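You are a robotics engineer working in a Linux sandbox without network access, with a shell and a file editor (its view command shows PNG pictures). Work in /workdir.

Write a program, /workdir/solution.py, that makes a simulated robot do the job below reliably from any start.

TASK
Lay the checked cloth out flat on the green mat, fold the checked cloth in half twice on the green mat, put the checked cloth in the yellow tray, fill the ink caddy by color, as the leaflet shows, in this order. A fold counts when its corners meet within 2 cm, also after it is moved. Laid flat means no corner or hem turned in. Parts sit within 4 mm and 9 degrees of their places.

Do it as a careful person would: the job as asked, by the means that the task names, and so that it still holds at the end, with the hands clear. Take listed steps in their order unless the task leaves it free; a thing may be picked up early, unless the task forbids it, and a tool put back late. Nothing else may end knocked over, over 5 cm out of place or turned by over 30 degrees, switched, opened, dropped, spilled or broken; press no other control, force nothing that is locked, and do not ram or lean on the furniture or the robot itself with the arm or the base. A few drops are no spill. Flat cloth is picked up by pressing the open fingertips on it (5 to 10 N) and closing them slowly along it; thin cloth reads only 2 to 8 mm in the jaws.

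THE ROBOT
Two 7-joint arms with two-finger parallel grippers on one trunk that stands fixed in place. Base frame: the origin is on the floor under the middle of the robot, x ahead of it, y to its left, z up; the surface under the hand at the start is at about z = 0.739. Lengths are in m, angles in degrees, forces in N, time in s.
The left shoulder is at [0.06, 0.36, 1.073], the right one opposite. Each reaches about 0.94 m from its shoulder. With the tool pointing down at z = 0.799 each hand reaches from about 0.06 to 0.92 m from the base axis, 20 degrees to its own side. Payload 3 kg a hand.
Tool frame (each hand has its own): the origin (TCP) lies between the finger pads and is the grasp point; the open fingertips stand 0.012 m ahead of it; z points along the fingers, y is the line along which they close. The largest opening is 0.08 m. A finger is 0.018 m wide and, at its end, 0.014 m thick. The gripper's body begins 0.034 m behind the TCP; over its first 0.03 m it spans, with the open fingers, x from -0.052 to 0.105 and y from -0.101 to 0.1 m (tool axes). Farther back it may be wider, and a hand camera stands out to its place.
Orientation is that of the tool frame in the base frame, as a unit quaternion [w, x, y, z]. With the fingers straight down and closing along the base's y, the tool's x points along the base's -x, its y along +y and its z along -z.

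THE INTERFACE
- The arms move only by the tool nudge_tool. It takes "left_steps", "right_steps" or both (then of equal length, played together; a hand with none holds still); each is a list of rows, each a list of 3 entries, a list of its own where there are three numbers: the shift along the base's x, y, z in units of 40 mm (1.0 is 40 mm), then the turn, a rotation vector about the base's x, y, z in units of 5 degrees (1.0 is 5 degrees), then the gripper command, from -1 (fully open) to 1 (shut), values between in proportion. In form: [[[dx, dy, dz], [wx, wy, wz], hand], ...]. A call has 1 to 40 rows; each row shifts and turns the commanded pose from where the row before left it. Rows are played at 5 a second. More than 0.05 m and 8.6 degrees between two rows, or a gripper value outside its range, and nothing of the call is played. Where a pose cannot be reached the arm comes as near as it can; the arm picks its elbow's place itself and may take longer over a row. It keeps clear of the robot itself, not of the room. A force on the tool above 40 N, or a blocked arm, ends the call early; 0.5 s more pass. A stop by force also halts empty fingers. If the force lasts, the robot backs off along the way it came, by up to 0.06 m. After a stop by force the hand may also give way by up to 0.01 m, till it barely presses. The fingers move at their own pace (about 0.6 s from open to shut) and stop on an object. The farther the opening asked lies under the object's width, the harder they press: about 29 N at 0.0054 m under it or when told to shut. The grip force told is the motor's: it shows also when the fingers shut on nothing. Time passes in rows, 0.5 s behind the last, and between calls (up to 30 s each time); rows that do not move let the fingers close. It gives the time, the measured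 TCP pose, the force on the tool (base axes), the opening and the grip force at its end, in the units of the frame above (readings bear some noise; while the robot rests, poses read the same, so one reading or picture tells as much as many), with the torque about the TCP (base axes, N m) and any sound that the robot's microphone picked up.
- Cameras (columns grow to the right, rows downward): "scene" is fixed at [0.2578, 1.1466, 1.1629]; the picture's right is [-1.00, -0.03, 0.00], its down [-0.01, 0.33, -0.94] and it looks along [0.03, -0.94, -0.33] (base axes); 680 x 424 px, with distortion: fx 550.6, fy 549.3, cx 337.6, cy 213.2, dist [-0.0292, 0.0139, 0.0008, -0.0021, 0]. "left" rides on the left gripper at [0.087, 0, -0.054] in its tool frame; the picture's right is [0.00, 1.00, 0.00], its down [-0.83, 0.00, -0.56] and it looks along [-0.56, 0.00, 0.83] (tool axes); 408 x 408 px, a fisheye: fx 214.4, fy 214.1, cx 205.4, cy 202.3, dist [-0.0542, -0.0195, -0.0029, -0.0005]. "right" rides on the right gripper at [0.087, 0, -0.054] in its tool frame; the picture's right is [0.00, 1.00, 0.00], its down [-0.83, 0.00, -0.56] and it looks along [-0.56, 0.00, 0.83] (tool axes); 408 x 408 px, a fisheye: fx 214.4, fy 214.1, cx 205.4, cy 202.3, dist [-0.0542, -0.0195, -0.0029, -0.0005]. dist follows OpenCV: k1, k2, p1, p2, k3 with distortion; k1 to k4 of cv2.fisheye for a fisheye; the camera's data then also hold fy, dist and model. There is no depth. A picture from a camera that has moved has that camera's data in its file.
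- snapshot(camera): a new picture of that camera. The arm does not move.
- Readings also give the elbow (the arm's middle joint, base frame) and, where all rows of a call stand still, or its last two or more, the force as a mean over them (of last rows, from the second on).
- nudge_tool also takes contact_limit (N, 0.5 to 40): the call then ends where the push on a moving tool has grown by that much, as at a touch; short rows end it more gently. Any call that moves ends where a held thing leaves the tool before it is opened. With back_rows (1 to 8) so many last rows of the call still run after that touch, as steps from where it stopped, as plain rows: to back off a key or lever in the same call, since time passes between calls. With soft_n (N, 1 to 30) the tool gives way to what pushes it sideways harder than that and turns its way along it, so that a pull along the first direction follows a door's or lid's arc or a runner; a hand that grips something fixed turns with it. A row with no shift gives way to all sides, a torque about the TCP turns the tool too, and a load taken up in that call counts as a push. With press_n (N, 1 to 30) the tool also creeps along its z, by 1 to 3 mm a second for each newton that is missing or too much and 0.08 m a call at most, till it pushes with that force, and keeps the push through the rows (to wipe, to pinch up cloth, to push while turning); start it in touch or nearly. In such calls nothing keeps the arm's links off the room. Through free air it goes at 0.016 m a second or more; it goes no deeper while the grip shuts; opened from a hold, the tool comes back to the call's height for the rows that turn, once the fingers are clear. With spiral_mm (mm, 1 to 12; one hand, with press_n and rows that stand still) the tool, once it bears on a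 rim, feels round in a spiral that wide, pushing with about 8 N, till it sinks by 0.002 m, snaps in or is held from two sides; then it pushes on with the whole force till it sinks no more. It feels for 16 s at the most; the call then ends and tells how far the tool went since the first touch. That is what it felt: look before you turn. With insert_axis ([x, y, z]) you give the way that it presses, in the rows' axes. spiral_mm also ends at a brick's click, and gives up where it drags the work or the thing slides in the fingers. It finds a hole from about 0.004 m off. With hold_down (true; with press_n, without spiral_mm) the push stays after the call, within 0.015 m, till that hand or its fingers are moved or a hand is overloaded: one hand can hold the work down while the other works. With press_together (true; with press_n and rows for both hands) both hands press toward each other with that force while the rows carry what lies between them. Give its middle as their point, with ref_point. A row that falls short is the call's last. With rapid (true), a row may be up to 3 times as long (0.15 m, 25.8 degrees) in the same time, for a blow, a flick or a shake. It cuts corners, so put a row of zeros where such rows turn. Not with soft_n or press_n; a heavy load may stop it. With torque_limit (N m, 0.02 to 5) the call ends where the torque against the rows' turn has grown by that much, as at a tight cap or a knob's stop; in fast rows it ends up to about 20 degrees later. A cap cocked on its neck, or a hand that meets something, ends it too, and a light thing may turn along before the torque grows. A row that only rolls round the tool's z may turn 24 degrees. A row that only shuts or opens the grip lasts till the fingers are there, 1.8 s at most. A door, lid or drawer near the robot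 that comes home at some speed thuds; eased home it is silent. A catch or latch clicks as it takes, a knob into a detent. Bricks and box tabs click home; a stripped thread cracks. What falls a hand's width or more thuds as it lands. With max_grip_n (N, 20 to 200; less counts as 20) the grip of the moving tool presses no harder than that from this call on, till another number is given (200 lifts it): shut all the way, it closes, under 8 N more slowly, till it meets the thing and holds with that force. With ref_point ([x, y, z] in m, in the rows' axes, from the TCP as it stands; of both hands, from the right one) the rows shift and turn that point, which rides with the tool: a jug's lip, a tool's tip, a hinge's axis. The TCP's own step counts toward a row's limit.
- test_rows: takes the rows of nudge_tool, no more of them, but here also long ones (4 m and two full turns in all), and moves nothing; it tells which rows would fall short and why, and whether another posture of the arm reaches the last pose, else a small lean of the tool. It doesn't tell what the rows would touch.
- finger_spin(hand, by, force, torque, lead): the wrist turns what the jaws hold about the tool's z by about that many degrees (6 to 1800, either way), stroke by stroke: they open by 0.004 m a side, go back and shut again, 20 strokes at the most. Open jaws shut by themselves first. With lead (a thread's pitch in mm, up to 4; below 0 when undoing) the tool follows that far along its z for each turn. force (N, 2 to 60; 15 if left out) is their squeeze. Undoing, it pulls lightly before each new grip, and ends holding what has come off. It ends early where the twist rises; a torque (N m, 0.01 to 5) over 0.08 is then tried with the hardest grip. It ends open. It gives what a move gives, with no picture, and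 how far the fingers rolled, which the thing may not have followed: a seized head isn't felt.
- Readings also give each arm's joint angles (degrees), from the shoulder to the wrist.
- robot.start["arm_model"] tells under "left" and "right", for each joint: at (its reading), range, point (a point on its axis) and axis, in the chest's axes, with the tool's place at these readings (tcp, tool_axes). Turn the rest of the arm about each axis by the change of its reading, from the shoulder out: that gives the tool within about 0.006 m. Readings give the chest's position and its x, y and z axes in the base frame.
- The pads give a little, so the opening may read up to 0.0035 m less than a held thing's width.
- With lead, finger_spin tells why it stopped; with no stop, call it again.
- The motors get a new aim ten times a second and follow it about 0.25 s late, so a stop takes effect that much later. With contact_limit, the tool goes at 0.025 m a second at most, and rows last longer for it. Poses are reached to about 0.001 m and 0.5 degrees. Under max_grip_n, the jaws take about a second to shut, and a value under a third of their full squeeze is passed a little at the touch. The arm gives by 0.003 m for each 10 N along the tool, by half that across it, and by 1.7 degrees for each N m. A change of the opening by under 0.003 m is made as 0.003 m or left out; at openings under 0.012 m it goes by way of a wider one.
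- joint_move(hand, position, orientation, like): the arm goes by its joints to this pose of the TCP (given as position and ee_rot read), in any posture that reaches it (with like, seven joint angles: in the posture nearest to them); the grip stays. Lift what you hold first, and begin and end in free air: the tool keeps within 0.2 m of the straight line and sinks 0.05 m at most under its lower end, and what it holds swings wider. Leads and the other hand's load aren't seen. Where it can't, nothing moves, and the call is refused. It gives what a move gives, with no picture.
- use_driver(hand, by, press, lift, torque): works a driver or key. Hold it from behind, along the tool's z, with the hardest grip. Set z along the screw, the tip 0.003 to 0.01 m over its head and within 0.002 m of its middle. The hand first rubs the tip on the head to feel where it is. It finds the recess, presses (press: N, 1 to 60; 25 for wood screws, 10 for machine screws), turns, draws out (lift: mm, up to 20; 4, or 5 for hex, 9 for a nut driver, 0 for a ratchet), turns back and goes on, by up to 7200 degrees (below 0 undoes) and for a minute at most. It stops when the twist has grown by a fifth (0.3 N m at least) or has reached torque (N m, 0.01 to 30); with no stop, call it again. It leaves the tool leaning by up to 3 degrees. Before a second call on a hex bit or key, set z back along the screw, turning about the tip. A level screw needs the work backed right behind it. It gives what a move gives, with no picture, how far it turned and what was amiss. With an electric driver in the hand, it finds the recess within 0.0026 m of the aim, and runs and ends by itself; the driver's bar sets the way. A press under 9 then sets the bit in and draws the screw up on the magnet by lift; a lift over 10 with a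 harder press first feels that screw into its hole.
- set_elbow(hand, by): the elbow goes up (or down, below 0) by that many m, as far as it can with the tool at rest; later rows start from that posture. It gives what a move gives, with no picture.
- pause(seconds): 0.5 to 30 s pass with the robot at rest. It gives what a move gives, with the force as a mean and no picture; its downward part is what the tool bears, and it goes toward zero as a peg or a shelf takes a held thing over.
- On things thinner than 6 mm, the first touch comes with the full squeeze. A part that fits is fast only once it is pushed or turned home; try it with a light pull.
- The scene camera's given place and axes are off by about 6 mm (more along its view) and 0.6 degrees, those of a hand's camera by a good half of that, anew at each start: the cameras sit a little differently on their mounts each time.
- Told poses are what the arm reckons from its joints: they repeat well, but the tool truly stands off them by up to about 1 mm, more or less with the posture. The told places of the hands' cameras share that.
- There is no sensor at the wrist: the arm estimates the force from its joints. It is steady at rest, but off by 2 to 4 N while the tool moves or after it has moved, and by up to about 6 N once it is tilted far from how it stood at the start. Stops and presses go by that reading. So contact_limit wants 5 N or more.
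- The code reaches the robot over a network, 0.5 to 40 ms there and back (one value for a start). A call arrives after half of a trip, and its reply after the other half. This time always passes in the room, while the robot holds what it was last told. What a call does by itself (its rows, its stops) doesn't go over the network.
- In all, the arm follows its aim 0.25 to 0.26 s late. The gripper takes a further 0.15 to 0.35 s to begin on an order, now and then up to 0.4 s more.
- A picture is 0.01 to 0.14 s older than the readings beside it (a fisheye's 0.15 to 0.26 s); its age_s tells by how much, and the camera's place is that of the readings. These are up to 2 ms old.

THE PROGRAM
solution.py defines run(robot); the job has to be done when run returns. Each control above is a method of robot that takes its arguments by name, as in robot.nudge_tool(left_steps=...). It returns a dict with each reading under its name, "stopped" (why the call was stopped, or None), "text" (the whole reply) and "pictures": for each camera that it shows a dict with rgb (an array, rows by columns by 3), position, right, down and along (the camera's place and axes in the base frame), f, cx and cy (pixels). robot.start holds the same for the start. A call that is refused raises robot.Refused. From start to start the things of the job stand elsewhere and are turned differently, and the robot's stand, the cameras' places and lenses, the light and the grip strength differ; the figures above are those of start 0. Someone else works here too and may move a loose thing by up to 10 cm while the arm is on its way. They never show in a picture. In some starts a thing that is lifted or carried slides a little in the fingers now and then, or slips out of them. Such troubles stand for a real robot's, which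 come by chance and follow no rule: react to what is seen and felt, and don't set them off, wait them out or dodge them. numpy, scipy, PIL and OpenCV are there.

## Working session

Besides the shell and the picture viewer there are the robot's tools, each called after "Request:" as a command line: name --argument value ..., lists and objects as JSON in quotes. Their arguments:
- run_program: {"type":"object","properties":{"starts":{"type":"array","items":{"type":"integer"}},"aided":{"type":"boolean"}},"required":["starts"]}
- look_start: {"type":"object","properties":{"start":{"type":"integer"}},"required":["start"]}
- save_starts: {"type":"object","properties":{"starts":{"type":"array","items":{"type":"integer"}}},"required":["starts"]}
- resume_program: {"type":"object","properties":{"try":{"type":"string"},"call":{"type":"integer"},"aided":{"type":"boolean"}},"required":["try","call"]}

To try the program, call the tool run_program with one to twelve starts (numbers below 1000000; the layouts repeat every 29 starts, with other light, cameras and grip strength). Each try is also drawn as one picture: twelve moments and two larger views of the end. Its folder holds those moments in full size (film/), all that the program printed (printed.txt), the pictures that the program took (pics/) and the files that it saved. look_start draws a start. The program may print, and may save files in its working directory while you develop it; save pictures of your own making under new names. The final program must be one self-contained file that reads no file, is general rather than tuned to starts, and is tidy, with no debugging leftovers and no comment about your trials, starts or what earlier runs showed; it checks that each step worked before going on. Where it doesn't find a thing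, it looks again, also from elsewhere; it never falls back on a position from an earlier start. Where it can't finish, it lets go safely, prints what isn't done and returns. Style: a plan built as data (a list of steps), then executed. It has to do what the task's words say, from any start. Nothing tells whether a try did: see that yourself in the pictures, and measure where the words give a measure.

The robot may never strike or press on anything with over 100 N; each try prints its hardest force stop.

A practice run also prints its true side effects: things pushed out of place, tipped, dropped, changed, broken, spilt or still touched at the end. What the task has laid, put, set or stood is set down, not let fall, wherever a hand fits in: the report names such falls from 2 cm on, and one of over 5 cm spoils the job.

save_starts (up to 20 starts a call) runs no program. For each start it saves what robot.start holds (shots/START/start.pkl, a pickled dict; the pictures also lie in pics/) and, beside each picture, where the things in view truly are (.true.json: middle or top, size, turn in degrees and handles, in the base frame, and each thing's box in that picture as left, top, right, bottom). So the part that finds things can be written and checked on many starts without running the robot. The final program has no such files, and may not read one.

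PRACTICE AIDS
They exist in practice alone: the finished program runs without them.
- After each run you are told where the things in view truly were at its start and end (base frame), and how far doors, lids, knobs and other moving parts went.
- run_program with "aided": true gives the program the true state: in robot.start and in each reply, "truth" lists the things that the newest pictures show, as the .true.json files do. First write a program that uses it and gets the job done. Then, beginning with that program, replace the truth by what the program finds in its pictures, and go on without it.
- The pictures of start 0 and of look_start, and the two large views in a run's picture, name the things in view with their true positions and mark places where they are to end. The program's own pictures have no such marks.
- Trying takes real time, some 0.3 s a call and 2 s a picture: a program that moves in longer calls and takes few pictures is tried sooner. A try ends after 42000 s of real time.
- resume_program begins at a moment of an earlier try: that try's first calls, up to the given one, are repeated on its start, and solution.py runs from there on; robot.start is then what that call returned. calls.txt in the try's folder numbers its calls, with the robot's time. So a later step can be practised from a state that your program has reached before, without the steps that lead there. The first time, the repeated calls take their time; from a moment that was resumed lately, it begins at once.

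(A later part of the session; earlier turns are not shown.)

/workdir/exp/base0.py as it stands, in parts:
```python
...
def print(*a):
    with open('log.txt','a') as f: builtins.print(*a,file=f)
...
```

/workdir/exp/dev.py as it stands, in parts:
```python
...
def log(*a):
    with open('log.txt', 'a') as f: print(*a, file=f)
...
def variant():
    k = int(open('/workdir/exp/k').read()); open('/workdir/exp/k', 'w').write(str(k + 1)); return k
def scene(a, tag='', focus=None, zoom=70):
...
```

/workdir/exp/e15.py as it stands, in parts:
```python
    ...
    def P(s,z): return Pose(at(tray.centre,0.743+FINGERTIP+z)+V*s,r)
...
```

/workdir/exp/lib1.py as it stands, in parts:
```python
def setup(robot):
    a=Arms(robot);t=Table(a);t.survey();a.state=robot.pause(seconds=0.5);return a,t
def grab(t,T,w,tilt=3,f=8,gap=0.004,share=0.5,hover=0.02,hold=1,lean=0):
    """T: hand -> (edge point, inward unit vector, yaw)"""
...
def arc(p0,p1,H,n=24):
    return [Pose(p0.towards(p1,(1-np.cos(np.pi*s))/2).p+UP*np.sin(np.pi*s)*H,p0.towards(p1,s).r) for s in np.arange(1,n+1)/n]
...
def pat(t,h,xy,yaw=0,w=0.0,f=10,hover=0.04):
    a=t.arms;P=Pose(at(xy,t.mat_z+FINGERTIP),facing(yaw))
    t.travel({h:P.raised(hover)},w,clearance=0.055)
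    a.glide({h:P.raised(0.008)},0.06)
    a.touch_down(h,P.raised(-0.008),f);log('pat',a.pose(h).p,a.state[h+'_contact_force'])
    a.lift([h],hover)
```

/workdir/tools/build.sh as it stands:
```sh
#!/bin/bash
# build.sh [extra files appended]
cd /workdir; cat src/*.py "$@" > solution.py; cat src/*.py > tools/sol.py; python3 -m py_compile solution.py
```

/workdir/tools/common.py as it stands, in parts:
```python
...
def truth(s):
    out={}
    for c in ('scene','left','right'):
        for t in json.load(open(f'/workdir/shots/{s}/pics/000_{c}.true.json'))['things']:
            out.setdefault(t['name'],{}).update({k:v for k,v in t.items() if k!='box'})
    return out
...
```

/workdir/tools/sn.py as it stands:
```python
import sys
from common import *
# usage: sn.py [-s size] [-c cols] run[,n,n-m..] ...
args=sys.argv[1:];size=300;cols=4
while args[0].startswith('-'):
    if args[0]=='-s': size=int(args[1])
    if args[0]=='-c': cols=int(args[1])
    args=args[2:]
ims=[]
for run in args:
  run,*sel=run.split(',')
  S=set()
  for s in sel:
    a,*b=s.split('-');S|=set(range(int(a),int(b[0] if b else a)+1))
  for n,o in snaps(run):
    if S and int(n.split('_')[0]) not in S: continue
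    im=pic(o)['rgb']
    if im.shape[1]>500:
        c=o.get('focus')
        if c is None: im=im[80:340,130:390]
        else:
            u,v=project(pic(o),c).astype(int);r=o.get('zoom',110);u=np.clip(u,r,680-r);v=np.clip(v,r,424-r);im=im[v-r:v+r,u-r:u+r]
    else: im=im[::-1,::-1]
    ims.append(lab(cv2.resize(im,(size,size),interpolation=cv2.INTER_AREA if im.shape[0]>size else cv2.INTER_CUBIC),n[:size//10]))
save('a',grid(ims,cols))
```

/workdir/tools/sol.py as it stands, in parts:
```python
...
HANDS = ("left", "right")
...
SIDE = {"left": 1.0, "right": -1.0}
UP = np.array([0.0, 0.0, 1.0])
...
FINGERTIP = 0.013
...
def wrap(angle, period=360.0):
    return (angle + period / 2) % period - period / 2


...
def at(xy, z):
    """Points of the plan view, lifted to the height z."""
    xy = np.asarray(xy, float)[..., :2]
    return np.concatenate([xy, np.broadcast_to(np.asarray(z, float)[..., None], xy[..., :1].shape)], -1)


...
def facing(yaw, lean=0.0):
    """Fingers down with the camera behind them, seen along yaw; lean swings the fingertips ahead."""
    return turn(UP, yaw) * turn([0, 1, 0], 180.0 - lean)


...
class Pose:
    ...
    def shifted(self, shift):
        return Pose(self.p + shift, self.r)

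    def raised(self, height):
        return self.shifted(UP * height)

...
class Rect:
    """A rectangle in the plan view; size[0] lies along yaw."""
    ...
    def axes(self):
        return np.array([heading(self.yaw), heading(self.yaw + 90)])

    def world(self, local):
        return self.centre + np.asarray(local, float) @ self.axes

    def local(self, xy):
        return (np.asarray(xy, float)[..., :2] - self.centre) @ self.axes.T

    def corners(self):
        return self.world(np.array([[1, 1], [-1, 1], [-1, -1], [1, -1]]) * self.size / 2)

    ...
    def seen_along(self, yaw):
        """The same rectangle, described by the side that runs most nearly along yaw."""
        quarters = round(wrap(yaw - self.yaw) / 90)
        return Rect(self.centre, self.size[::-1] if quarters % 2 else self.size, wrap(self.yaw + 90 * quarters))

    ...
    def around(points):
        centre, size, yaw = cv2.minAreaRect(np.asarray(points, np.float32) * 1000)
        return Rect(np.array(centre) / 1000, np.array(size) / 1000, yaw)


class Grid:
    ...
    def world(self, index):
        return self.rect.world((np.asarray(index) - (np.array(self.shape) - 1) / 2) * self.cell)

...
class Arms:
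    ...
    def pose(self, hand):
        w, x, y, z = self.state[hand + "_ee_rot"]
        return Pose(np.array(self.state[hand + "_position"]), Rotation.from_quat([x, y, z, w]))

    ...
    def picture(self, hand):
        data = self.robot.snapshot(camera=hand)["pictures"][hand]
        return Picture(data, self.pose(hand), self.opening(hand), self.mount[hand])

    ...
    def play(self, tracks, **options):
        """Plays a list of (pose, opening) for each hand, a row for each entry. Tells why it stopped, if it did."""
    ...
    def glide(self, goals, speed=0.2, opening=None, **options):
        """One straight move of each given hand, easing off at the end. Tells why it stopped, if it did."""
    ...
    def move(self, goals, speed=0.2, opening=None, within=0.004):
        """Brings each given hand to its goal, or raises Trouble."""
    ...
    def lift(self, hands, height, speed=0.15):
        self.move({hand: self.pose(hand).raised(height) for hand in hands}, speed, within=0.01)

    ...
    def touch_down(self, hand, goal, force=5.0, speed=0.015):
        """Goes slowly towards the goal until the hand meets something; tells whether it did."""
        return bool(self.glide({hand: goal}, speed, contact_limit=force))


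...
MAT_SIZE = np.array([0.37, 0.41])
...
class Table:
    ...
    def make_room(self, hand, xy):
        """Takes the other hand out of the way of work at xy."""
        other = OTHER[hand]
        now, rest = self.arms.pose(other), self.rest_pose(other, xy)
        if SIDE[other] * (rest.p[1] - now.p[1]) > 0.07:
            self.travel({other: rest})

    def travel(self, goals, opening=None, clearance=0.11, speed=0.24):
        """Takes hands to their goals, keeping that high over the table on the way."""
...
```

View /workdir/v/a.png

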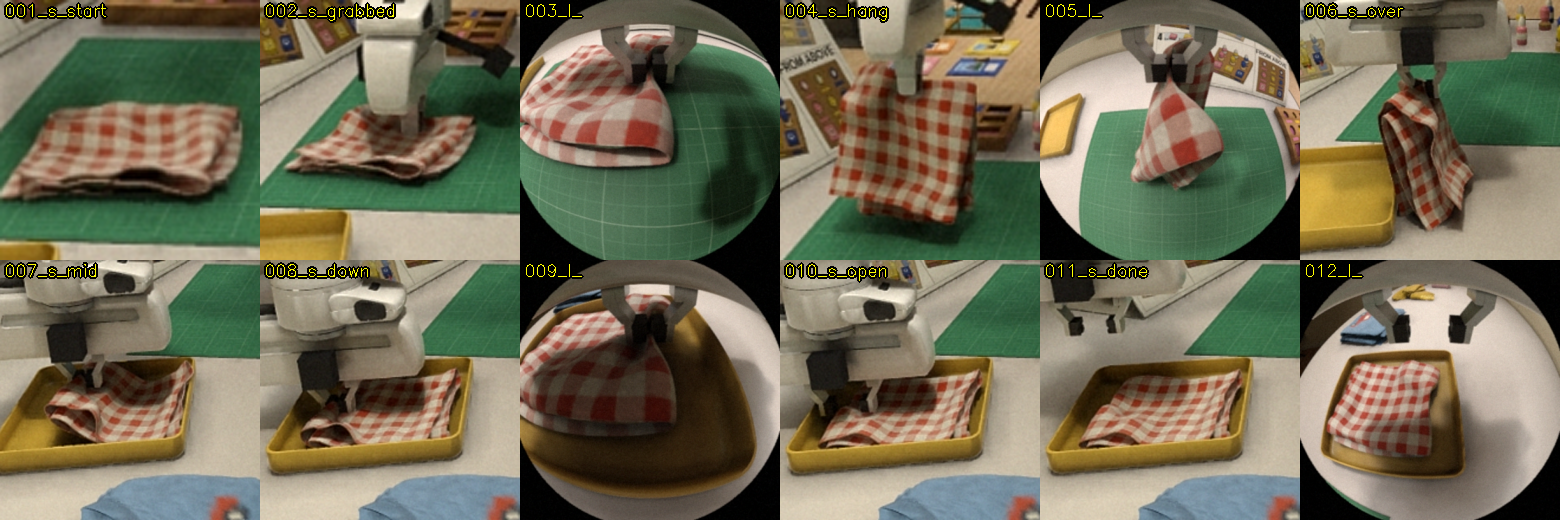

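```bash
cd /workdir && cat >> exp/lib1.py <<'E'
def rub(t,h,xy,d,yaw=0,w=0.0,f=5,hover=0.03,height=None):
    a=t.arms;P=Pose(at(xy,t.mat_z+FINGERTIP),facing(yaw))
    t.travel({h:P.raised(hover)},w,clearance=0.04)
    a.glide({h:P.raised(0.008)},0.06)
    n=max(2,int(np.linalg.norm(d)/0.003))
    if height is None:
        a.touch_down(h,P.raised(-0.008),5);p=a.pose(h)
        a.play({h:[(p,w)]*2+[(p.shifted(at(d,0)*i/n),w) for i in range(1,n+1)]},press_n=f)
    else:
        a.move({h:P.raised(height)},0.02);p=P.raised(height)
        a.play({h:[(p.shifted(at(d,0)*i/n),w) for i in range(1,n+1)]})
    log('rub',d,f,height,p.p,a.pose(h).p,a.state[h+'_contact_force'])
    a.lift([h],hover)
E
cat > exp/e16.py <<'E'
def run(robot):
    k=variant();a,t=setup(robot);h='left'
    c=scene(a,'start')
    pat(t,h,c[1,:2]+[-0.006,0.012]);c=scene(a,'pat1')
    pat(t,h,c[0,:2]+[-0.006,-0.012]);c=scene(a,'pat0')
    rub(t,h,c[1,:2]+[-0.03,0.03],[-0.012,0]);c=scene(a,'push1')
    rub(t,h,c[0,:2]+[-0.03,-0.03],[0.012,0]);c=scene(a,'pull0')
    rub(t,h,c[0,:2]+[-0.03,-0.03],[-0.012,0],height=0.002);c=scene(a,'push0 light')
    rub(t,h,c[1,:2]+[-0.03,0.03],[0,-0.012]);c=scene(a,'side1')
    rub(t,h,c[1,:2]+[-0.03,0.03],[0.012,0],height=0.002);c=scene(a,'pull1 light')
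    rub(t,h,c[1,:2]+[-0.12,0.03],[0.012,0],height=0.004);c=scene(a,'pull1 at crease light')
    rub(t,h,c[0,:2]+[-0.12,-0.03],[-0.012,0],height=0.004);c=scene(a,'push0 at crease light')
E
tools/build.sh exp/dev.py exp/lib1.py exp/e16.py
```

```text
(no output)
```

Request:
resume_program --try "020_start0" --call 39 --aided true

```text
start 0: the program crashed; ended at 80 s after 5 calls; force stops 0; side effects: none; picture: runs/031_start0/film.png
truly, at the start (base frame, m): checked cloth middle [0.328, 0.424, 0.734], its own corners [[0.221, 0.569, 0.667], [0.217, 0.268, 0.691], [0.48, 0.283, 0.742], [0.459, 0.585, 0.74]], 89% lying open; green mat top [0.433, 0.11, 0.741], turned -91.0 degrees; yellow tray top [0.581, 0.479, 0.743], turned -79.0 degrees; pink ink cube middle [0.265, -0.217, 0.75], turned -97.0 degrees; pink dauber middle [0.362, -0.264, 0.765], turned -29.0 degrees; pink ink refill middle [0.402, -0.15, 0.769], turned -87.0 degrees; yellow ink cube middle [0.3, -0.275, 0.75], turned 171.0 degrees; yellow dauber middle [0.316, -0.115, 0.765], turned -15.0 degrees; yellow ink refill middle [0.414, -0.245, 0.769], turned -78.0 degrees; blue ink cube middle [0.259, -0.155, 0.75], turned 32.0 degrees; blue dauber middle [0.318, -0.182, 0.765], turned -92.0 degrees; blue ink refill middle [0.356, -0.317, 0.769], turned -41.0 degrees; ink caddy leaflet middle [0.772, -0.036, 0.872], turned -104.0 degrees; oak ink caddy middle [0.526, -0.216, 0.75], turned -91.0 degrees; yellow tray middle [0.581, 0.479, 0.753], turned -79.0 degrees
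truly, at the end (base frame, m): checked cloth middle [0.498, 0.103, 0.746], its own corners [[0.558, 0.258, 0.752], [0.577, -0.034, 0.762], [0.567, -0.04, 0.742], [0.562, 0.249, 0.742]], 51% lying open; green mat top [0.433, 0.11, 0.741], turned -91.0 degrees; yellow tray top [0.581, 0.479, 0.743], turned -79.0 degrees; pink ink cube middle [0.265, -0.217, 0.75], turned -97.0 degrees; pink dauber middle [0.362, -0.264, 0.765], turned -29.0 degrees; pink ink refill middle [0.402, -0.15, 0.769], turned -87.0 degrees; yellow ink cube middle [0.3, -0.275, 0.75], turned 171.0 degrees; yellow dauber middle [0.316, -0.115, 0.765], turned -15.0 degrees; yellow ink refill middle [0.414, -0.245, 0.769], turned -78.0 degrees; blue ink cube middle [0.259, -0.155, 0.75], turned 32.0 degrees; blue dauber middle [0.318, -0.182, 0.765], turned -92.0 degrees; blue ink refill middle [0.356, -0.317, 0.769], turned -41.0 degrees; ink caddy leaflet middle [0.772, -0.036, 0.872], turned -104.0 degrees; oak ink caddy middle [0.526, -0.216, 0.75], turned -91.0 degrees
Traceback (most recent call last):
  File "solution.py", line 657, in run
    pat(t,h,c[1,:2]+[-0.006,0.012]);c=scene(a,'pat1')
    ~~~^^^^^^^^^^^^^^^^^^^^^^^^^^^^
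  File "solution.py", line 637, in pat
    t.travel({h:P.raised(hover)},w,clearance=0.055)
    ~~~~~~~~^^^^^^^^^^^^^^^^^^^^^^^^^^^^^^^^^^^^^^^
  File "solution.py", line 472, in travel
    self.arms.move({hand: lifted(pose) for hand, pose in goals.items()}, speed, opening, within=0.008)
    ~~~~~~~~~~~~~~^^^^^^^^^^^^^^^^^^^^^^^^^^^^^^^^^^^^^^^^^^^^^^^^^^^^^^^^^^^^^^^^^^^^^^^^^^^^^^^^^^^^
  File "solution.py", line 342, in move
    raise Trouble("a hand cannot reach its goal")
<run_path>.Trouble: a hand cannot reach its goal
```

```bash
cd /workdir && cat runs/031_start0/log.txt
```

```text
  #1 start [[558, 258, 752], [577, -34, 762], [567, -40, 742], [562, 249, 742]] top 0.763 open 0.51
   !! 78.4 pat.travel.move.glide left hand out of reach, approached as far as the arm can: row 5 (row 5: the arm would meet the other arm; short by 0.02 m and 1.0 degrees)
   !! 79.1 pat.travel.move.glide left hand out of reach, approached as far as the arm can: row 1 (row 1: the arm would meet the other arm; short by 0.044 m and 3.0 degrees)
   !! 79.9 pat.travel.move.glide left hand out of reach, approached as far as the arm can: row 1 (row 1: the arm would meet the other arm; short by 0.044 m and 3.0 degrees)
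```

```bash
cd /workdir && sed -i "s/    c=scene(a,'start')/    c=scene(a,'start');t.make_room(h,c[1])/" exp/e16.py; tools/build.sh exp/dev.py exp/lib1.py exp/e16.py
```

```text
(no output)
```

Request:
resume_program --try "020_start0" --call 39 --aided true

```text
start 0: the program ran to its end; ended at 135 s after 55 calls; force stops 0; side effects: none; picture: runs/032_start0/film.png
truly, at the start (base frame, m): checked cloth middle [0.328, 0.424, 0.734], its own corners [[0.221, 0.569, 0.667], [0.217, 0.268, 0.691], [0.48, 0.283, 0.742], [0.459, 0.585, 0.74]], 89% lying open; green mat top [0.433, 0.11, 0.741], turned -91.0 degrees; yellow tray top [0.581, 0.479, 0.743], turned -79.0 degrees; pink ink cube middle [0.265, -0.217, 0.75], turned -97.0 degrees; pink dauber middle [0.362, -0.264, 0.765], turned -29.0 degrees; pink ink refill middle [0.402, -0.15, 0.769], turned -87.0 degrees; yellow ink cube middle [0.3, -0.275, 0.75], turned 171.0 degrees; yellow dauber middle [0.316, -0.115, 0.765], turned -15.0 degrees; yellow ink refill middle [0.414, -0.245, 0.769], turned -78.0 degrees; blue ink cube middle [0.259, -0.155, 0.75], turned 32.0 degrees; blue dauber middle [0.318, -0.182, 0.765], turned -92.0 degrees; blue ink refill middle [0.356, -0.317, 0.769], turned -41.0 degrees; ink caddy leaflet middle [0.772, -0.036, 0.872], turned -104.0 degrees; oak ink caddy middle [0.526, -0.216, 0.75], turned -91.0 degrees; yellow tray middle [0.581, 0.479, 0.753], turned -79.0 degrees
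truly, at the end (base frame, m): checked cloth middle [0.495, 0.096, 0.745], its own corners [[0.55, 0.257, 0.745], [0.583, -0.038, 0.755], [0.569, -0.046, 0.742], [0.554, 0.246, 0.742]], 53% lying open; green mat top [0.433, 0.11, 0.741], turned -91.0 degrees; yellow tray top [0.581, 0.479, 0.743], turned -79.0 degrees; pink ink cube middle [0.265, -0.217, 0.75], turned -97.0 degrees; pink dauber middle [0.362, -0.264, 0.765], turned -29.0 degrees; pink ink refill middle [0.402, -0.15, 0.769], turned -87.0 degrees; yellow ink cube middle [0.3, -0.275, 0.75], turned 171.0 degrees; yellow dauber middle [0.316, -0.115, 0.765], turned -15.0 degrees; yellow ink refill middle [0.414, -0.245, 0.769], turned -78.0 degrees; blue ink cube middle [0.259, -0.155, 0.75], turned 32.0 degrees; blue dauber middle [0.318, -0.182, 0.765], turned -92.0 degrees; blue ink refill middle [0.356, -0.317, 0.769], turned -41.0 degrees; yellow tray middle [0.581, 0.479, 0.753], turned -79.0 degrees; blue album page middle [0.563, -0.612, 0.744], turned -92.0 degrees; oak ink caddy middle [0.526, -0.216, 0.75], turned -91.0 degrees; ink caddy leaflet middle [0.772, -0.036, 0.872], turned -104.0 degrees
```

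```bash
cd /workdir && cat runs/032_start0/log.txt
```

```text
  #1 start [[558, 258, 752], [577, -34, 762], [567, -40, 742], [562, 249, 742]] top 0.763 open 0.51
pat [ 0.5711 -0.0223  0.7566] [0.5, -0.6, 1.9]
  #2 pat1 [[558, 258, 752], [579, -35, 757], [566, -41, 742], [562, 249, 742]] top 0.763 open 0.51
pat [0.5529 0.2457 0.7567] [0.3, 2.2, 3.5]
  #3 pat0 [[560, 259, 747], [579, -35, 757], [566, -41, 742], [562, 249, 742]] top 0.763 open 0.51
rub [-0.012, 0] 5 None [ 0.5497 -0.0055  0.7568] [ 0.5379 -0.0049  0.7565] [1.5, 0.6, 3.7]
  #4 push1 [[561, 258, 747], [568, -36, 755], [554, -42, 742], [563, 248, 742]] top 0.763 open 0.52
rub [0.012, 0] 5 None [0.5312 0.2279 0.757 ] [0.5431 0.2285 0.7566] [-1.7, -1.4, 5.8]
  #5 pull0 [[574, 258, 745], [568, -38, 754], [554, -43, 742], [576, 248, 742]] top 0.763 open 0.52
rub [-0.012, 0] 5 0.002 [0.544 0.228 0.756] [0.5322 0.2284 0.7565] [2.9, -0.1, 1.6]
  #6 push0 light [[561, 259, 745], [570, -36, 754], [555, -42, 742], [563, 250, 742]] top 0.762 open 0.52
rub [0, -0.012] 5 None [ 0.5406 -0.0067  0.7569] [ 0.5405 -0.0172  0.7565] [-0.2, 3.9, 4.4]
  #7 side1 [[564, 249, 745], [570, -47, 754], [555, -53, 742], [566, 240, 742]] top 0.763 open 0.52
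rub [0.012, 0] 5 0.002 [ 0.54  -0.017  0.756] [ 0.5514 -0.0175  0.7568] [1.1, 1.4, 1.9]
  #8 pull1 light [[563, 250, 745], [582, -46, 755], [568, -52, 742], [565, 240, 742]] top 0.762 open 0.52
rub [0.012, 0] 5 0.004 [ 0.462 -0.016  0.758] [ 0.4737 -0.0169  0.7581] [0.0, 0.8, 1.8]
  #9 pull1 at crease light [[563, 250, 745], [582, -46, 755], [568, -52, 742], [565, 240, 742]] top 0.76 open 0.52
rub [-0.012, 0] 5 0.004 [0.443 0.22  0.758] [0.4317 0.2203 0.7578] [-0.1, 1.4, -1.3]
  #10 push0 at crease light [[550, 257, 745], [583, -38, 755], [569, -46, 742], [554, 246, 742]] top 0.761 open 0.53
```

```bash
cd /workdir/tools && cat > t3.py <<'E'
from common import *
from sol import *
import os
S={}
for s in sorted(map(int,os.listdir('/workdir/shots'))):
    T=truth(s);d=S.setdefault(s%29,{})
    for k,v in T.items(): d.setdefault(k,v)
pickle.dump(S,open('/workdir/exp/layouts.pkl','wb'))
for l in range(29):
    T=S[l];m=T['green mat'];M=Rect(np.array(m['top'][:2]),MAT_SIZE,m['yaw']+90)
    s='%2d mat %.3f %6.3f %3d'%(l,*M.centre,M.yaw)
    if 'ink caddy leaflet' in T:
        f=T['ink caddy leaflet'];F=Rect(np.array(f['centre'][:2]),np.array(f['size'][:2]),f['yaw']).seen_along(0)
        c=M.local(F.corners()[1:3]);s+=' leaf %.2f %5.2f|%.2f %5.2f'%tuple(c.ravel())
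    if 'yellow tray' in T:
        f=T['yellow tray'];s+=' tray %.2f %.2f %3d'%(*M.local(f['top']),wrap(f['yaw']-M.yaw,90))
    c=np.array(T['checked cloth']['own_corners']);c=c[np.argsort(-c[:,0])[:2]];c=M.local(c[np.argsort(c[:,1])])
    print(s,'cl %.2f %.2f|%.2f %.2f'%tuple(c.ravel()))
E
python3 t3.py
```

```text
 0 mat 0.433  0.110  -1 leaf 0.29  0.09|0.20 -0.32 tray 0.14 0.37  12 cl 0.04 0.17|0.02 0.48
 1 mat 0.493  0.154   3 leaf 0.23  0.05|0.24 -0.37 tray 0.16 0.33 -11 cl 0.04 0.19|0.03 0.49
 2 mat 0.653  0.005   6 tray 0.14 0.37   2 cl 0.02 0.15|0.03 0.45
 3 mat 0.689 -0.094  -7 tray 0.15 0.34 -12 cl 0.02 0.20|0.03 0.50
 4 mat 0.610 -0.038   7 leaf 0.24  0.19|0.20 -0.23 tray 0.16 0.34 -19 cl -0.04 0.36|-0.12 0.39
 5 mat 0.449 -0.013  -6 leaf 0.23  0.01|0.27 -0.41 tray 0.18 0.32  -9 cl 0.02 0.18|0.02 0.48
 6 mat 0.510 -0.067  -1 leaf 0.24  0.06|0.27 -0.36 tray 0.10 0.37   4 cl 0.03 0.23|0.05 0.52
 7 mat 0.715 -0.021  -4 tray 0.15 0.33  -1 cl 0.02 0.17|0.04 0.48
 8 mat 0.494  0.043   2 leaf 0.30  0.12|0.22 -0.29 tray 0.16 0.36 -10 cl 0.01 0.18|0.03 0.49
 9 mat 0.583  0.126   1 leaf 0.28  0.10|0.20 -0.31 tray 0.10 0.34  -3 cl 0.04 0.17|0.02 0.47
10 mat 0.503  0.151   4 leaf 0.21  0.06|0.26 -0.36 tray 0.17 0.33  -9 cl 0.01 0.19|0.03 0.49
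11 mat 0.561  0.062   0 leaf 0.26  0.15|0.23 -0.26 tray 0.15 0.37  -5 cl 0.05 0.19|0.02 0.49
12 mat 0.540  0.103  -3 leaf 0.30  0.15|0.20 -0.26 tray 0.19 0.34 -32 cl 0.01 0.16|0.03 0.47
13 mat 0.602  0.009  -6 leaf 0.31  0.15|0.21 -0.26 tray 0.19 0.33 -12 cl 0.05 0.21|0.01 0.51
14 mat 0.558  0.054   6 tray 0.14 0.33  -3 cl 0.02 0.18|0.03 0.48
15 mat 0.688 -0.100   4 tray 0.16 0.33  -9 cl -0.02 0.31|-0.08 0.37
16 mat 0.641  0.022  -1 tray 0.15 0.34  -9 cl 0.04 0.17|0.04 0.47
17 mat 0.549  0.167   1 leaf 0.25  0.02|0.21 -0.40 tray 0.14 0.38  -9 cl 0.02 0.19|0.03 0.49
18 mat 0.490 -0.018  -4 leaf 0.21  0.01|0.26 -0.41 tray 0.23 0.32 -11 cl 0.02 0.19|0.04 0.50
19 mat 0.485  0.057  -2 leaf 0.24  0.04|0.25 -0.38 tray 0.15 0.37   4 cl 0.04 0.20|0.03 0.50
20 mat 0.472 -0.456   4 leaf 0.27  0.17|0.21 -0.25 tray 0.15 0.35   2 cl -0.06 0.28|-0.04 0.36
21 mat 0.689 -0.038   6 tray 0.15 0.37   5 cl 0.02 0.18|0.04 0.48
22 mat 0.638 -0.007  -4 tray 0.20 0.34  -2 cl 0.03 0.23|0.03 0.52
23 mat 0.659  0.003  -4 tray 0.13 0.35 -18 cl 0.02 0.20|0.04 0.49
24 mat 0.578  0.161   0 leaf 0.23  0.03|0.20 -0.39 tray 0.17 0.35  23 cl 0.04 0.23|0.04 0.52
25 mat 0.544  0.116  -3 leaf 0.22  0.03|0.19 -0.39 tray 0.12 0.37  -3 cl 0.04 0.21|0.03 0.50
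26 mat 0.545  0.117   6 leaf 0.29  0.08|0.23 -0.33 tray 0.22 0.33 -32 cl 0.02 0.20|0.03 0.51
27 mat 0.503  0.004   4 leaf 0.21  0.03|0.27 -0.38 tray 0.10 0.35   4 cl 0.02 0.22|0.04 0.51
28 mat 0.681 -0.002   1 tray 0.21 0.34 -28 cl 0.02 0.17|0.04 0.47
```

```bash
cd /workdir && cat > exp/e17.py <<'E'
def run(robot):
    k=variant();a,t=setup(robot)
    side,w,gap,zend,short=[(0.065,0.044,-0.004,0.008,0.056)][k]
    c=scene(a,'start')[:,:2]
    R=Rect.around(c).seen_along(0);u=R.axes[0];U=at(u,0);log(R)
    t.travel({h:Pose(at(R.world([-0.12,SIDE[h]*0.2]),t.z+0.15),facing(R.yaw-90*SIDE[h])) for h in HANDS})
    grab(t,{h:(R.world([-R.size[0]/2,SIDE[h]*(R.size[1]/2-side)]),u,R.yaw-90*SIDE[h]) for h in HANDS},w,tilt=0,gap=gap)
    c=scene(a,'grabbed')[:,:2];far=np.sort(R.local(c)[:,0])[-2:].mean()
    end={h:Pose(at(R.world([far-short,R.local(a.pose(h).p)[1]]),t.mat_z+FINGERTIP+zend),a.pose(h).r) for h in HANDS}
    A={h:[(q,0) for q in arc(a.pose(h),end[h],0.10)] for h in HANDS}
    a.play({h:A[h][:12] for h in A});scene(a,'mid');a.picture('left')
    a.play({h:A[h][12:] for h in A});scene(a,'end');a.picture('left')
    a.play({h:[(end[h],0.02)]+[(end[h].shifted(U*0.006*i),0.02+0.012*i) for i in range(1,6)] for h in A});scene(a,'open');a.picture('left')
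    a.glide({h:a.pose(h).shifted(U*0.05+UP*0.002) for h in A},0.04);scene(a,'swept');a.picture('left')
    a.lift(HANDS,0.06);scene(a,'done');a.picture('left');a.picture('right')
E
echo 0 > exp/k; tools/build.sh exp/dev.py exp/lib1.py exp/e17.py
```

```text
(no output)
```

Request:
resume_program --try "007_start0" --call 17 --aided true

```text
start 0: the program crashed; ended at 45 s after 6 calls; force stops 0; side effects: none; picture: runs/033_start0/film.png
truly, at the start (base frame, m): checked cloth middle [0.328, 0.424, 0.734], its own corners [[0.221, 0.569, 0.667], [0.217, 0.268, 0.691], [0.48, 0.283, 0.742], [0.459, 0.585, 0.74]], 89% lying open; green mat top [0.433, 0.11, 0.741], turned -91.0 degrees; yellow tray top [0.581, 0.479, 0.743], turned -79.0 degrees; pink ink cube middle [0.265, -0.217, 0.75], turned -97.0 degrees; pink dauber middle [0.362, -0.264, 0.765], turned -29.0 degrees; pink ink refill middle [0.402, -0.15, 0.769], turned -87.0 degrees; yellow ink cube middle [0.3, -0.275, 0.75], turned 171.0 degrees; yellow dauber middle [0.316, -0.115, 0.765], turned -15.0 degrees; yellow ink refill middle [0.414, -0.245, 0.769], turned -78.0 degrees; blue ink cube middle [0.259, -0.155, 0.75], turned 32.0 degrees; blue dauber middle [0.318, -0.182, 0.765], turned -92.0 degrees; blue ink refill middle [0.356, -0.317, 0.769], turned -41.0 degrees; ink caddy leaflet middle [0.772, -0.036, 0.872], turned -104.0 degrees; oak ink caddy middle [0.526, -0.216, 0.75], turned -91.0 degrees; yellow tray middle [0.581, 0.479, 0.753], turned -79.0 degrees
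truly, at the end (base frame, m): checked cloth middle [0.436, 0.105, 0.743], its own corners [[0.282, 0.264, 0.743], [0.28, -0.039, 0.744], [0.582, -0.036, 0.742], [0.585, 0.252, 0.742]], 100% lying open; green mat top [0.433, 0.11, 0.741], turned -91.0 degrees; yellow tray top [0.581, 0.479, 0.743], turned -79.0 degrees; pink ink refill middle [0.402, -0.15, 0.769], turned -87.0 degrees; yellow dauber middle [0.316, -0.115, 0.765], turned -15.0 degrees; blue ink cube middle [0.259, -0.155, 0.75], turned 32.0 degrees; oak ink caddy middle [0.526, -0.216, 0.75], turned -91.0 degrees; yellow tray middle [0.581, 0.479, 0.753], turned -79.0 degrees
Traceback (most recent call last):
  File "solution.py", line 660, in run
    grab(t,{h:(R.world([-R.size[0]/2,SIDE[h]*(R.size[1]/2-side)]),u,R.yaw-90*SIDE[h]) for h in HANDS},w,tilt=0,gap=gap)
    ~~~~^^^^^^^^^^^^^^^^^^^^^^^^^^^^^^^^^^^^^^^^^^^^^^^^^^^^^^^^^^^^^^^^^^^^^^^^^^^^^^^^^^^^^^^^^^^^^^^^^^^^^^^^^^^^^^^
  File "solution.py", line 619, in grab
    t.travel({h:P[h].raised(hover) for h in T},w,clearance=0.07)
    ~~~~~~~~^^^^^^^^^^^^^^^^^^^^^^^^^^^^^^^^^^^^^^^^^^^^^^^^^^^^
  File "solution.py", line 472, in travel
    self.arms.move({hand: lifted(pose) for hand, pose in goals.items()}, speed, opening, within=0.008)
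    ~~~~~~~~~~~~~~^^^^^^^^^^^^^^^^^^^^^^^^^^^^^^^^^^^^^^^^^^^^^^^^^^^^^^^^^^^^^^^^^^^^^^^^^^^^^^^^^^^^
  File "solution.py", line 342, in move
    raise Trouble("a hand cannot reach its goal")
<run_path>.Trouble: a hand cannot reach its goal
```

```bash
cd /workdir && cat runs/033_start0/log.txt; cd tools; python3 sn.py -s 260 -c 6 033,2-13
```

```text
  #1 start [[282, 264, 743], [280, -39, 744], [582, -36, 742], [585, 252, 742]] top 0.756 open 1.0
Rect(centre=array([0.4325, 0.1115]), size=array([0.3031, 0.303 ]), yaw=-0.37818145751953125)
   !! 43.8 grab.travel.move.glide left hand out of reach, approached as far as the arm can: row 4 (row 4: the arm would meet the other arm; short by 0.01 m and 0.0 degrees)
   !! 44.5 grab.travel.move.glide left hand out of reach, approached as far as the arm can: row 1 (row 1: the arm would meet the other arm; short by 0.016 m and 0.0 degrees) | right hand out of reach, app
   !! 45.3 grab.travel.move.glide left hand out of reach, approached as far as the arm can: row 1 (row 1: the arm would meet the other arm; short by 0.016 m and 0.0 degrees) | right hand out of reach, appTraceback (most recent call last):
  File "/workdir/tools/sn.py", line 25, in <module>
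    save('a',grid(ims,cols))
             ~~~~^^^^^^^^^^
  File "/workdir/tools/common.py", line 11, in grid
    h=max(i.shape[0] for i in ims);w=max(i.shape[1] for i in ims)
ValueError: max() iterable argument is empty
```

View /workdir/v/a.png

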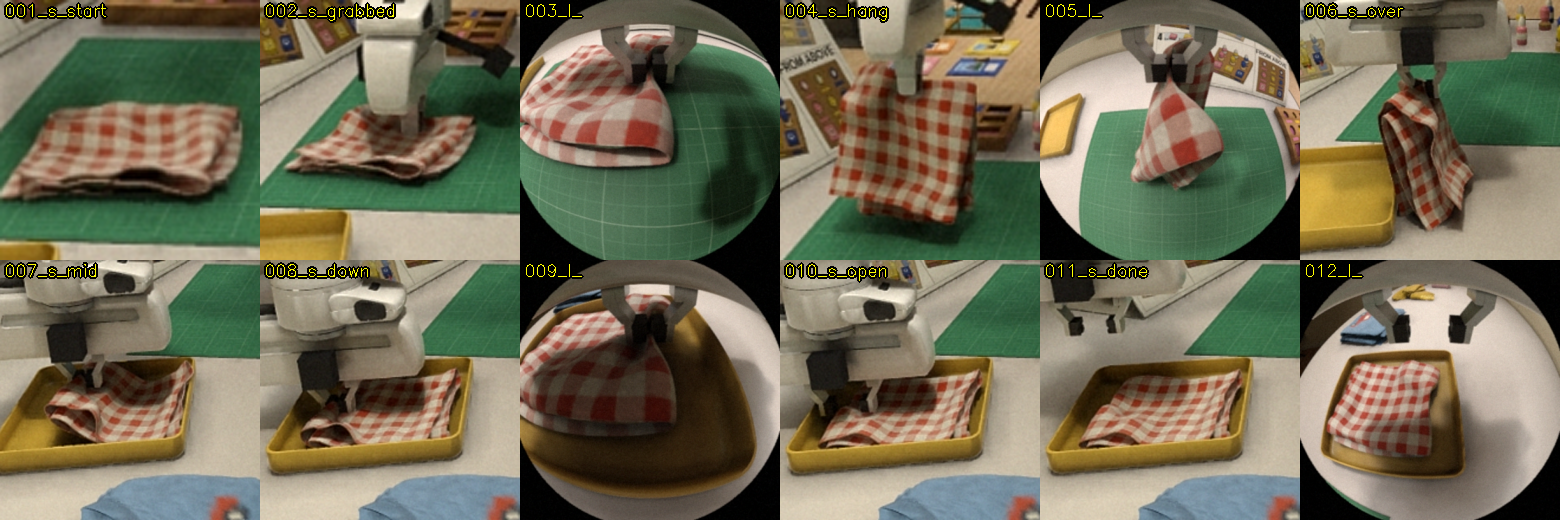

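```bash
cd /workdir && sed -i 's/w,tilt=0,gap=gap)/w,tilt=0,gap=gap,lean=10)/' exp/e17.py; echo 0 > exp/k; tools/build.sh exp/dev.py exp/lib1.py exp/e17.py; cat >> exp/dev.py <<'E'
def quiet(f):
    def _w(robot):
        try: f(robot)
        except Exception as e:
            log(traceback.format_exc()); print('CRASH', repr(e), [(x.name, x.lineno) for x in traceback.extract_tb(e.__traceback__)[-4:]])
    return _w
E
cat > tools/build.sh <<'E'
#!/bin/bash
# build.sh [extra files appended]
cd /workdir; cat src/*.py "$@" > solution.py; cat src/*.py > tools/sol.py
if [ $# -gt 0 ]; then echo 'run = quiet(run)' >> solution.py; fi
python3 -m py_compile solution.py
E
tools/build.sh exp/dev.py exp/lib1.py exp/e17.py
```

```text
(no output)
```

Request:
resume_program --try "007_start0" --call 17 --aided true

```text
start 0: the program ran to its end; ended at 68 s after 26 calls; force stops 0; side effects: none; picture: runs/034_start0/film.png
truly, at the start (base frame, m): checked cloth middle [0.328, 0.424, 0.734], its own corners [[0.221, 0.569, 0.667], [0.217, 0.268, 0.691], [0.48, 0.283, 0.742], [0.459, 0.585, 0.74]], 89% lying open; green mat top [0.433, 0.11, 0.741], turned -91.0 degrees; yellow tray top [0.581, 0.479, 0.743], turned -79.0 degrees; pink ink cube middle [0.265, -0.217, 0.75], turned -97.0 degrees; pink dauber middle [0.362, -0.264, 0.765], turned -29.0 degrees; pink ink refill middle [0.402, -0.15, 0.769], turned -87.0 degrees; yellow ink cube middle [0.3, -0.275, 0.75], turned 171.0 degrees; yellow dauber middle [0.316, -0.115, 0.765], turned -15.0 degrees; yellow ink refill middle [0.414, -0.245, 0.769], turned -78.0 degrees; blue ink cube middle [0.259, -0.155, 0.75], turned 32.0 degrees; blue dauber middle [0.318, -0.182, 0.765], turned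 -92.0 degrees; blue ink refill middle [0.356, -0.317, 0.769], turned -41.0 degrees; ink caddy leaflet middle [0.772, -0.036, 0.872], turned -104.0 degrees; oak ink caddy middle [0.526, -0.216, 0.75], turned -91.0 degrees; yellow tray middle [0.581, 0.479, 0.753], turned -79.0 degrees
truly, at the end (base frame, m): checked cloth middle [0.519, 0.107, 0.746], its own corners [[0.598, 0.252, 0.757], [0.592, -0.033, 0.756], [0.587, -0.035, 0.742], [0.59, 0.254, 0.742]], 52% lying open; green mat top [0.433, 0.11, 0.741], turned -91.0 degrees; yellow tray top [0.581, 0.479, 0.743], turned -79.0 degrees; pink ink cube middle [0.265, -0.217, 0.75], turned -97.0 degrees; pink dauber middle [0.362, -0.264, 0.765], turned -29.0 degrees; pink ink refill middle [0.402, -0.15, 0.769], turned -87.0 degrees; yellow ink cube middle [0.3, -0.275, 0.75], turned 171.0 degrees; yellow dauber middle [0.316, -0.115, 0.765], turned -15.0 degrees; yellow ink refill middle [0.414, -0.245, 0.769], turned -78.0 degrees; blue ink cube middle [0.259, -0.155, 0.75], turned 32.0 degrees; blue dauber middle [0.318, -0.182, 0.765], turned -92.0 degrees; blue ink refill middle [0.356, -0.317, 0.769], turned -41.0 degrees; ink caddy leaflet middle [0.772, -0.036, 0.872], turned -104.0 degrees; oak ink caddy middle [0.526, -0.216, 0.75], turned -91.0 degrees; yellow tray middle [0.581, 0.479, 0.753], turned -79.0 degrees
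```

```bash
cd /workdir && cat runs/034_start0/log.txt; cd tools; python3 sn.py -s 260 -c 6 034,2-13
```

```text
  #1 start [[282, 264, 743], [280, -39, 744], [582, -36, 742], [585, 252, 742]] top 0.756 open 1.0
Rect(centre=array([0.4325, 0.1115]), size=array([0.3031, 0.303 ]), yaw=-0.37818145751953125)
   !! 54.4 <module>._w.run.grab stopped in row 22 (right hand): the held thing left the tool; the commanded pose is now the measured one
grab [(array([0.3283, 0.1996, 0.7562]), 0.0024, 28.9), (array([0.3273, 0.0284, 0.7559]), 0.0024, 28.8)]
  #2 grabbed [[298, 247, 756], [292, -16, 742], [587, -34, 742], [589, 254, 742]] top 0.762 open 0.93
  #3 mid [[411, 256, 845], [395, -18, 847], [587, -33, 742], [588, 254, 742]] top 0.859 open 0.61
  #5 end [[517, 258, 747], [508, -26, 752], [586, -35, 742], [589, 254, 742]] top 0.764 open 0.51
  #7 open [[514, 258, 756], [504, -31, 755], [587, -35, 742], [590, 254, 742]] top 0.767 open 0.51
  #9 swept [[598, 252, 756], [594, -33, 750], [587, -35, 742], [590, 254, 742]] top 0.761 open 0.52
  #11 done [[598, 252, 757], [592, -33, 756], [587, -35, 742], [590, 254, 742]] top 0.763 open 0.52
```

View /workdir/v/a.png

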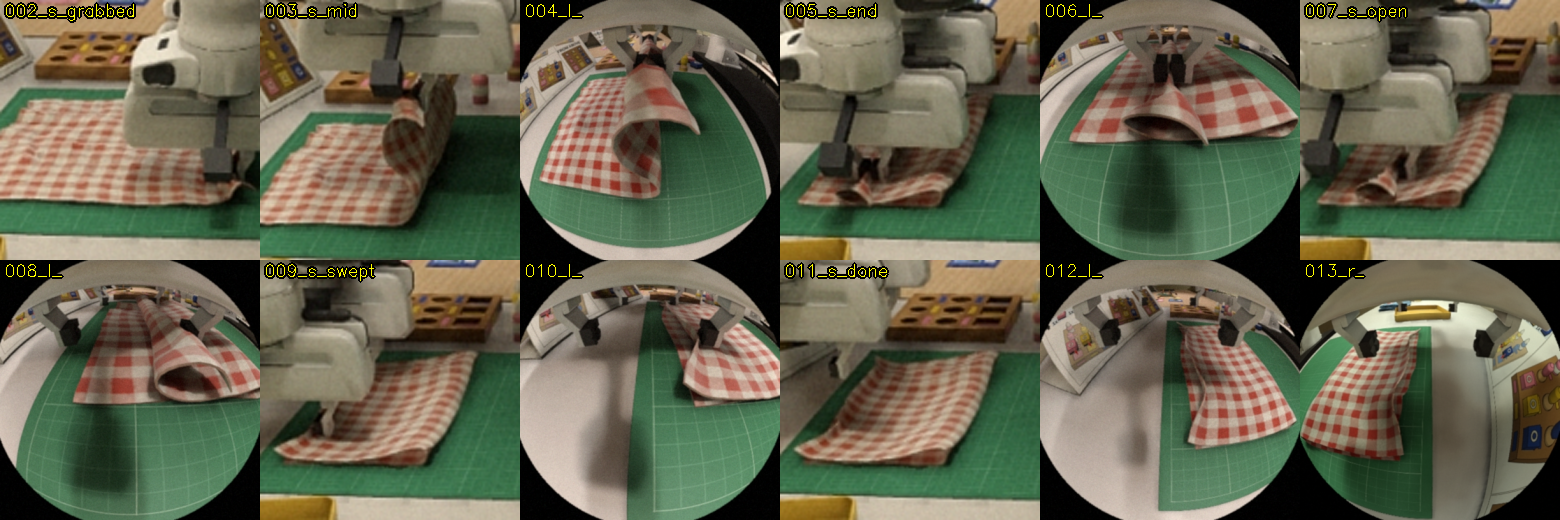

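```bash
cd /workdir && tail -5 runs/034_start0/calls.txt | head -2; cat > exp/e18.py <<'E'
def run(robot):
    k=variant();a,t=setup(robot);h='left'
    c=scene(a,'start');t.make_room(h,c[1])
    for d in ([-0.006,-0.055],[-0.006,-0.225],[-0.006,-0.14],[-0.004,-0.006],[-0.008,-0.28]):
        pat(t,h,c[0,:2]+d,f=6,hover=0.03);scene(a,'pat')
    for y in (0.235,0.17,0.11,0.05,-0.015):
        pat(t,h,[0.452,y],f=6,hover=0.03);c=scene(a,'crease')
    a.lift([h],0.08);a.picture(h)
    xo=min(c[:,0]);e=np.array([xo-0.07,max(c[0][1],c[3][1])+0.003]);u=np.array([0,-1.]);U=at(u,0)
    grab(t,{h:(e,u,0)},0.052,tilt=1.5)
    c=scene(a,'grabbed')
    p=a.pose(h);end=Pose(np.array([p.p[0],(c[1][1]+c[2][1])/2+0.056,0.766]),facing(0))
    A=[(q,0) for q in arc(p,end,0.10)]
    a.play({h:A});scene(a,'end');a.picture(h)
    a.play({h:[(end,0.02)]+[(end.shifted(U*0.006*i),0.02+0.012*i) for i in range(1,6)]});scene(a,'open');a.picture(h)
    a.glide({h:a.pose(h).shifted(U*0.06)},0.04);scene(a,'swept');a.picture(h)
    a.lift([h],0.08);c=scene(a,'done');a.picture(h)
    m=c[:,:2].mean(0)
    for d in ([-0.07,0.012],[-0.008,0.012]):
        pat(t,h,m+d,f=6);scene(a,'pat',zoom=50)
    a.lift([h],0.04);a.picture(h)
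E
tools/build.sh exp/dev.py exp/lib1.py exp/e18.py
```

```text
39 66.2 s snapshot
40 67.7 s nudge_tool
```

Request:
resume_program --try "034_start0" --call 40 --aided true

```text
start 0: the program ran to its end; ended at 174 s after 96 calls; force stops 0; side effects: none; picture: runs/035_start0/film.png
truly, at the start (base frame, m): checked cloth middle [0.328, 0.424, 0.734], its own corners [[0.221, 0.569, 0.667], [0.217, 0.268, 0.691], [0.48, 0.283, 0.742], [0.459, 0.585, 0.74]], 89% lying open; green mat top [0.433, 0.11, 0.741], turned -91.0 degrees; yellow tray top [0.581, 0.479, 0.743], turned -79.0 degrees; pink ink cube middle [0.265, -0.217, 0.75], turned -97.0 degrees; pink dauber middle [0.362, -0.264, 0.765], turned -29.0 degrees; pink ink refill middle [0.402, -0.15, 0.769], turned -87.0 degrees; yellow ink cube middle [0.3, -0.275, 0.75], turned 171.0 degrees; yellow dauber middle [0.316, -0.115, 0.765], turned -15.0 degrees; yellow ink refill middle [0.414, -0.245, 0.769], turned -78.0 degrees; blue ink cube middle [0.259, -0.155, 0.75], turned 32.0 degrees; blue dauber middle [0.318, -0.182, 0.765], turned -92.0 degrees; blue ink refill middle [0.356, -0.317, 0.769], turned -41.0 degrees; ink caddy leaflet middle [0.772, -0.036, 0.872], turned -104.0 degrees; oak ink caddy middle [0.526, -0.216, 0.75], turned -91.0 degrees; yellow tray middle [0.581, 0.479, 0.753], turned -79.0 degrees
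truly, at the end (base frame, m): checked cloth middle [0.515, 0.023, 0.75], its own corners [[0.588, -0.054, 0.745], [0.584, -0.048, 0.744], [0.576, -0.05, 0.742], [0.586, -0.039, 0.75]], 26% lying open; green mat top [0.433, 0.11, 0.741], turned -91.0 degrees; yellow tray top [0.581, 0.479, 0.743], turned -79.0 degrees; pink ink cube middle [0.265, -0.217, 0.75], turned -97.0 degrees; pink dauber middle [0.362, -0.264, 0.765], turned -29.0 degrees; pink ink refill middle [0.402, -0.15, 0.769], turned -87.0 degrees; yellow ink cube middle [0.3, -0.275, 0.75], turned 171.0 degrees; yellow dauber middle [0.316, -0.115, 0.765], turned -15.0 degrees; yellow ink refill middle [0.414, -0.245, 0.769], turned -78.0 degrees; blue ink cube middle [0.259, -0.155, 0.75], turned 32.0 degrees; blue dauber middle [0.318, -0.182, 0.765], turned -92.0 degrees; blue ink refill middle [0.356, -0.317, 0.769], turned -41.0 degrees; ink caddy leaflet middle [0.772, -0.036, 0.872], turned -104.0 degrees; oak ink caddy middle [0.526, -0.216, 0.75], turned -91.0 degrees; blue album page middle [0.563, -0.612, 0.744], turned -92.0 degrees; pink album page middle [0.683, -0.614, 0.744], turned -89.0 degrees
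```

```bash
cd /workdir && grep -v ^pat runs/035_start0/log.txt; cd tools; python3 sn.py -s 300 -c 4 035,6,11,12,15,17,19,21,24
```

```text
  #1 start [[598, 252, 757], [592, -33, 756], [587, -35, 742], [590, 254, 742]] top 0.763 open 0.52
  #2 pat [[598, 252, 757], [592, -33, 756], [587, -35, 742], [590, 254, 742]] top 0.763 open 0.52
  #3 pat [[598, 252, 757], [592, -33, 754], [586, -36, 742], [590, 254, 742]] top 0.762 open 0.52
  #4 pat [[599, 252, 755], [592, -33, 754], [586, -36, 742], [590, 254, 742]] top 0.762 open 0.52
  #5 pat [[600, 252, 751], [592, -33, 754], [586, -36, 742], [590, 254, 742]] top 0.762 open 0.52
  #6 pat [[600, 252, 751], [592, -34, 753], [586, -36, 742], [590, 254, 742]] top 0.762 open 0.52
  #7 crease [[601, 253, 751], [592, -34, 753], [586, -36, 742], [590, 254, 742]] top 0.762 open 0.53
  #8 crease [[601, 253, 751], [592, -34, 753], [586, -36, 742], [590, 254, 742]] top 0.762 open 0.53
  #9 crease [[601, 253, 751], [591, -34, 753], [586, -36, 742], [590, 254, 742]] top 0.762 open 0.52
  #10 crease [[601, 253, 751], [591, -34, 753], [586, -37, 742], [590, 254, 742]] top 0.762 open 0.52
  #11 crease [[601, 253, 751], [591, -34, 753], [586, -37, 742], [590, 254, 742]] top 0.762 open 0.52
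   !! 149.8 <module>._w.run.grab stopped in row 24 (left hand): the held thing left the tool; the commanded pose is now the measured one
grab [(array([0.5173, 0.2124, 0.7556]), 0.0035, 28.9)]
  #13 grabbed [[576, 253, 769], [591, -33, 753], [586, -35, 742], [577, 249, 742]] top 0.769 open 0.48
  #14 end [[595, 44, 764], [592, -42, 746], [585, -45, 742], [582, 46, 752]] top 0.778 open 0.27
  #16 open [[594, -48, 749], [593, -42, 744], [586, -44, 742], [588, -35, 756]] top 0.766 open 0.26
  #18 swept [[595, -49, 744], [593, -42, 743], [586, -45, 742], [591, -39, 752]] top 0.768 open 0.26
  #20 done [[595, -49, 746], [593, -42, 744], [586, -44, 742], [590, -38, 755]] top 0.768 open 0.26
  #22 pat [[587, -54, 745], [584, -48, 744], [576, -50, 742], [586, -39, 751]] top 0.768 open 0.26
  #23 pat [[588, -54, 745], [584, -48, 744], [576, -50, 742], [586, -39, 750]] top 0.768 open 0.26
```

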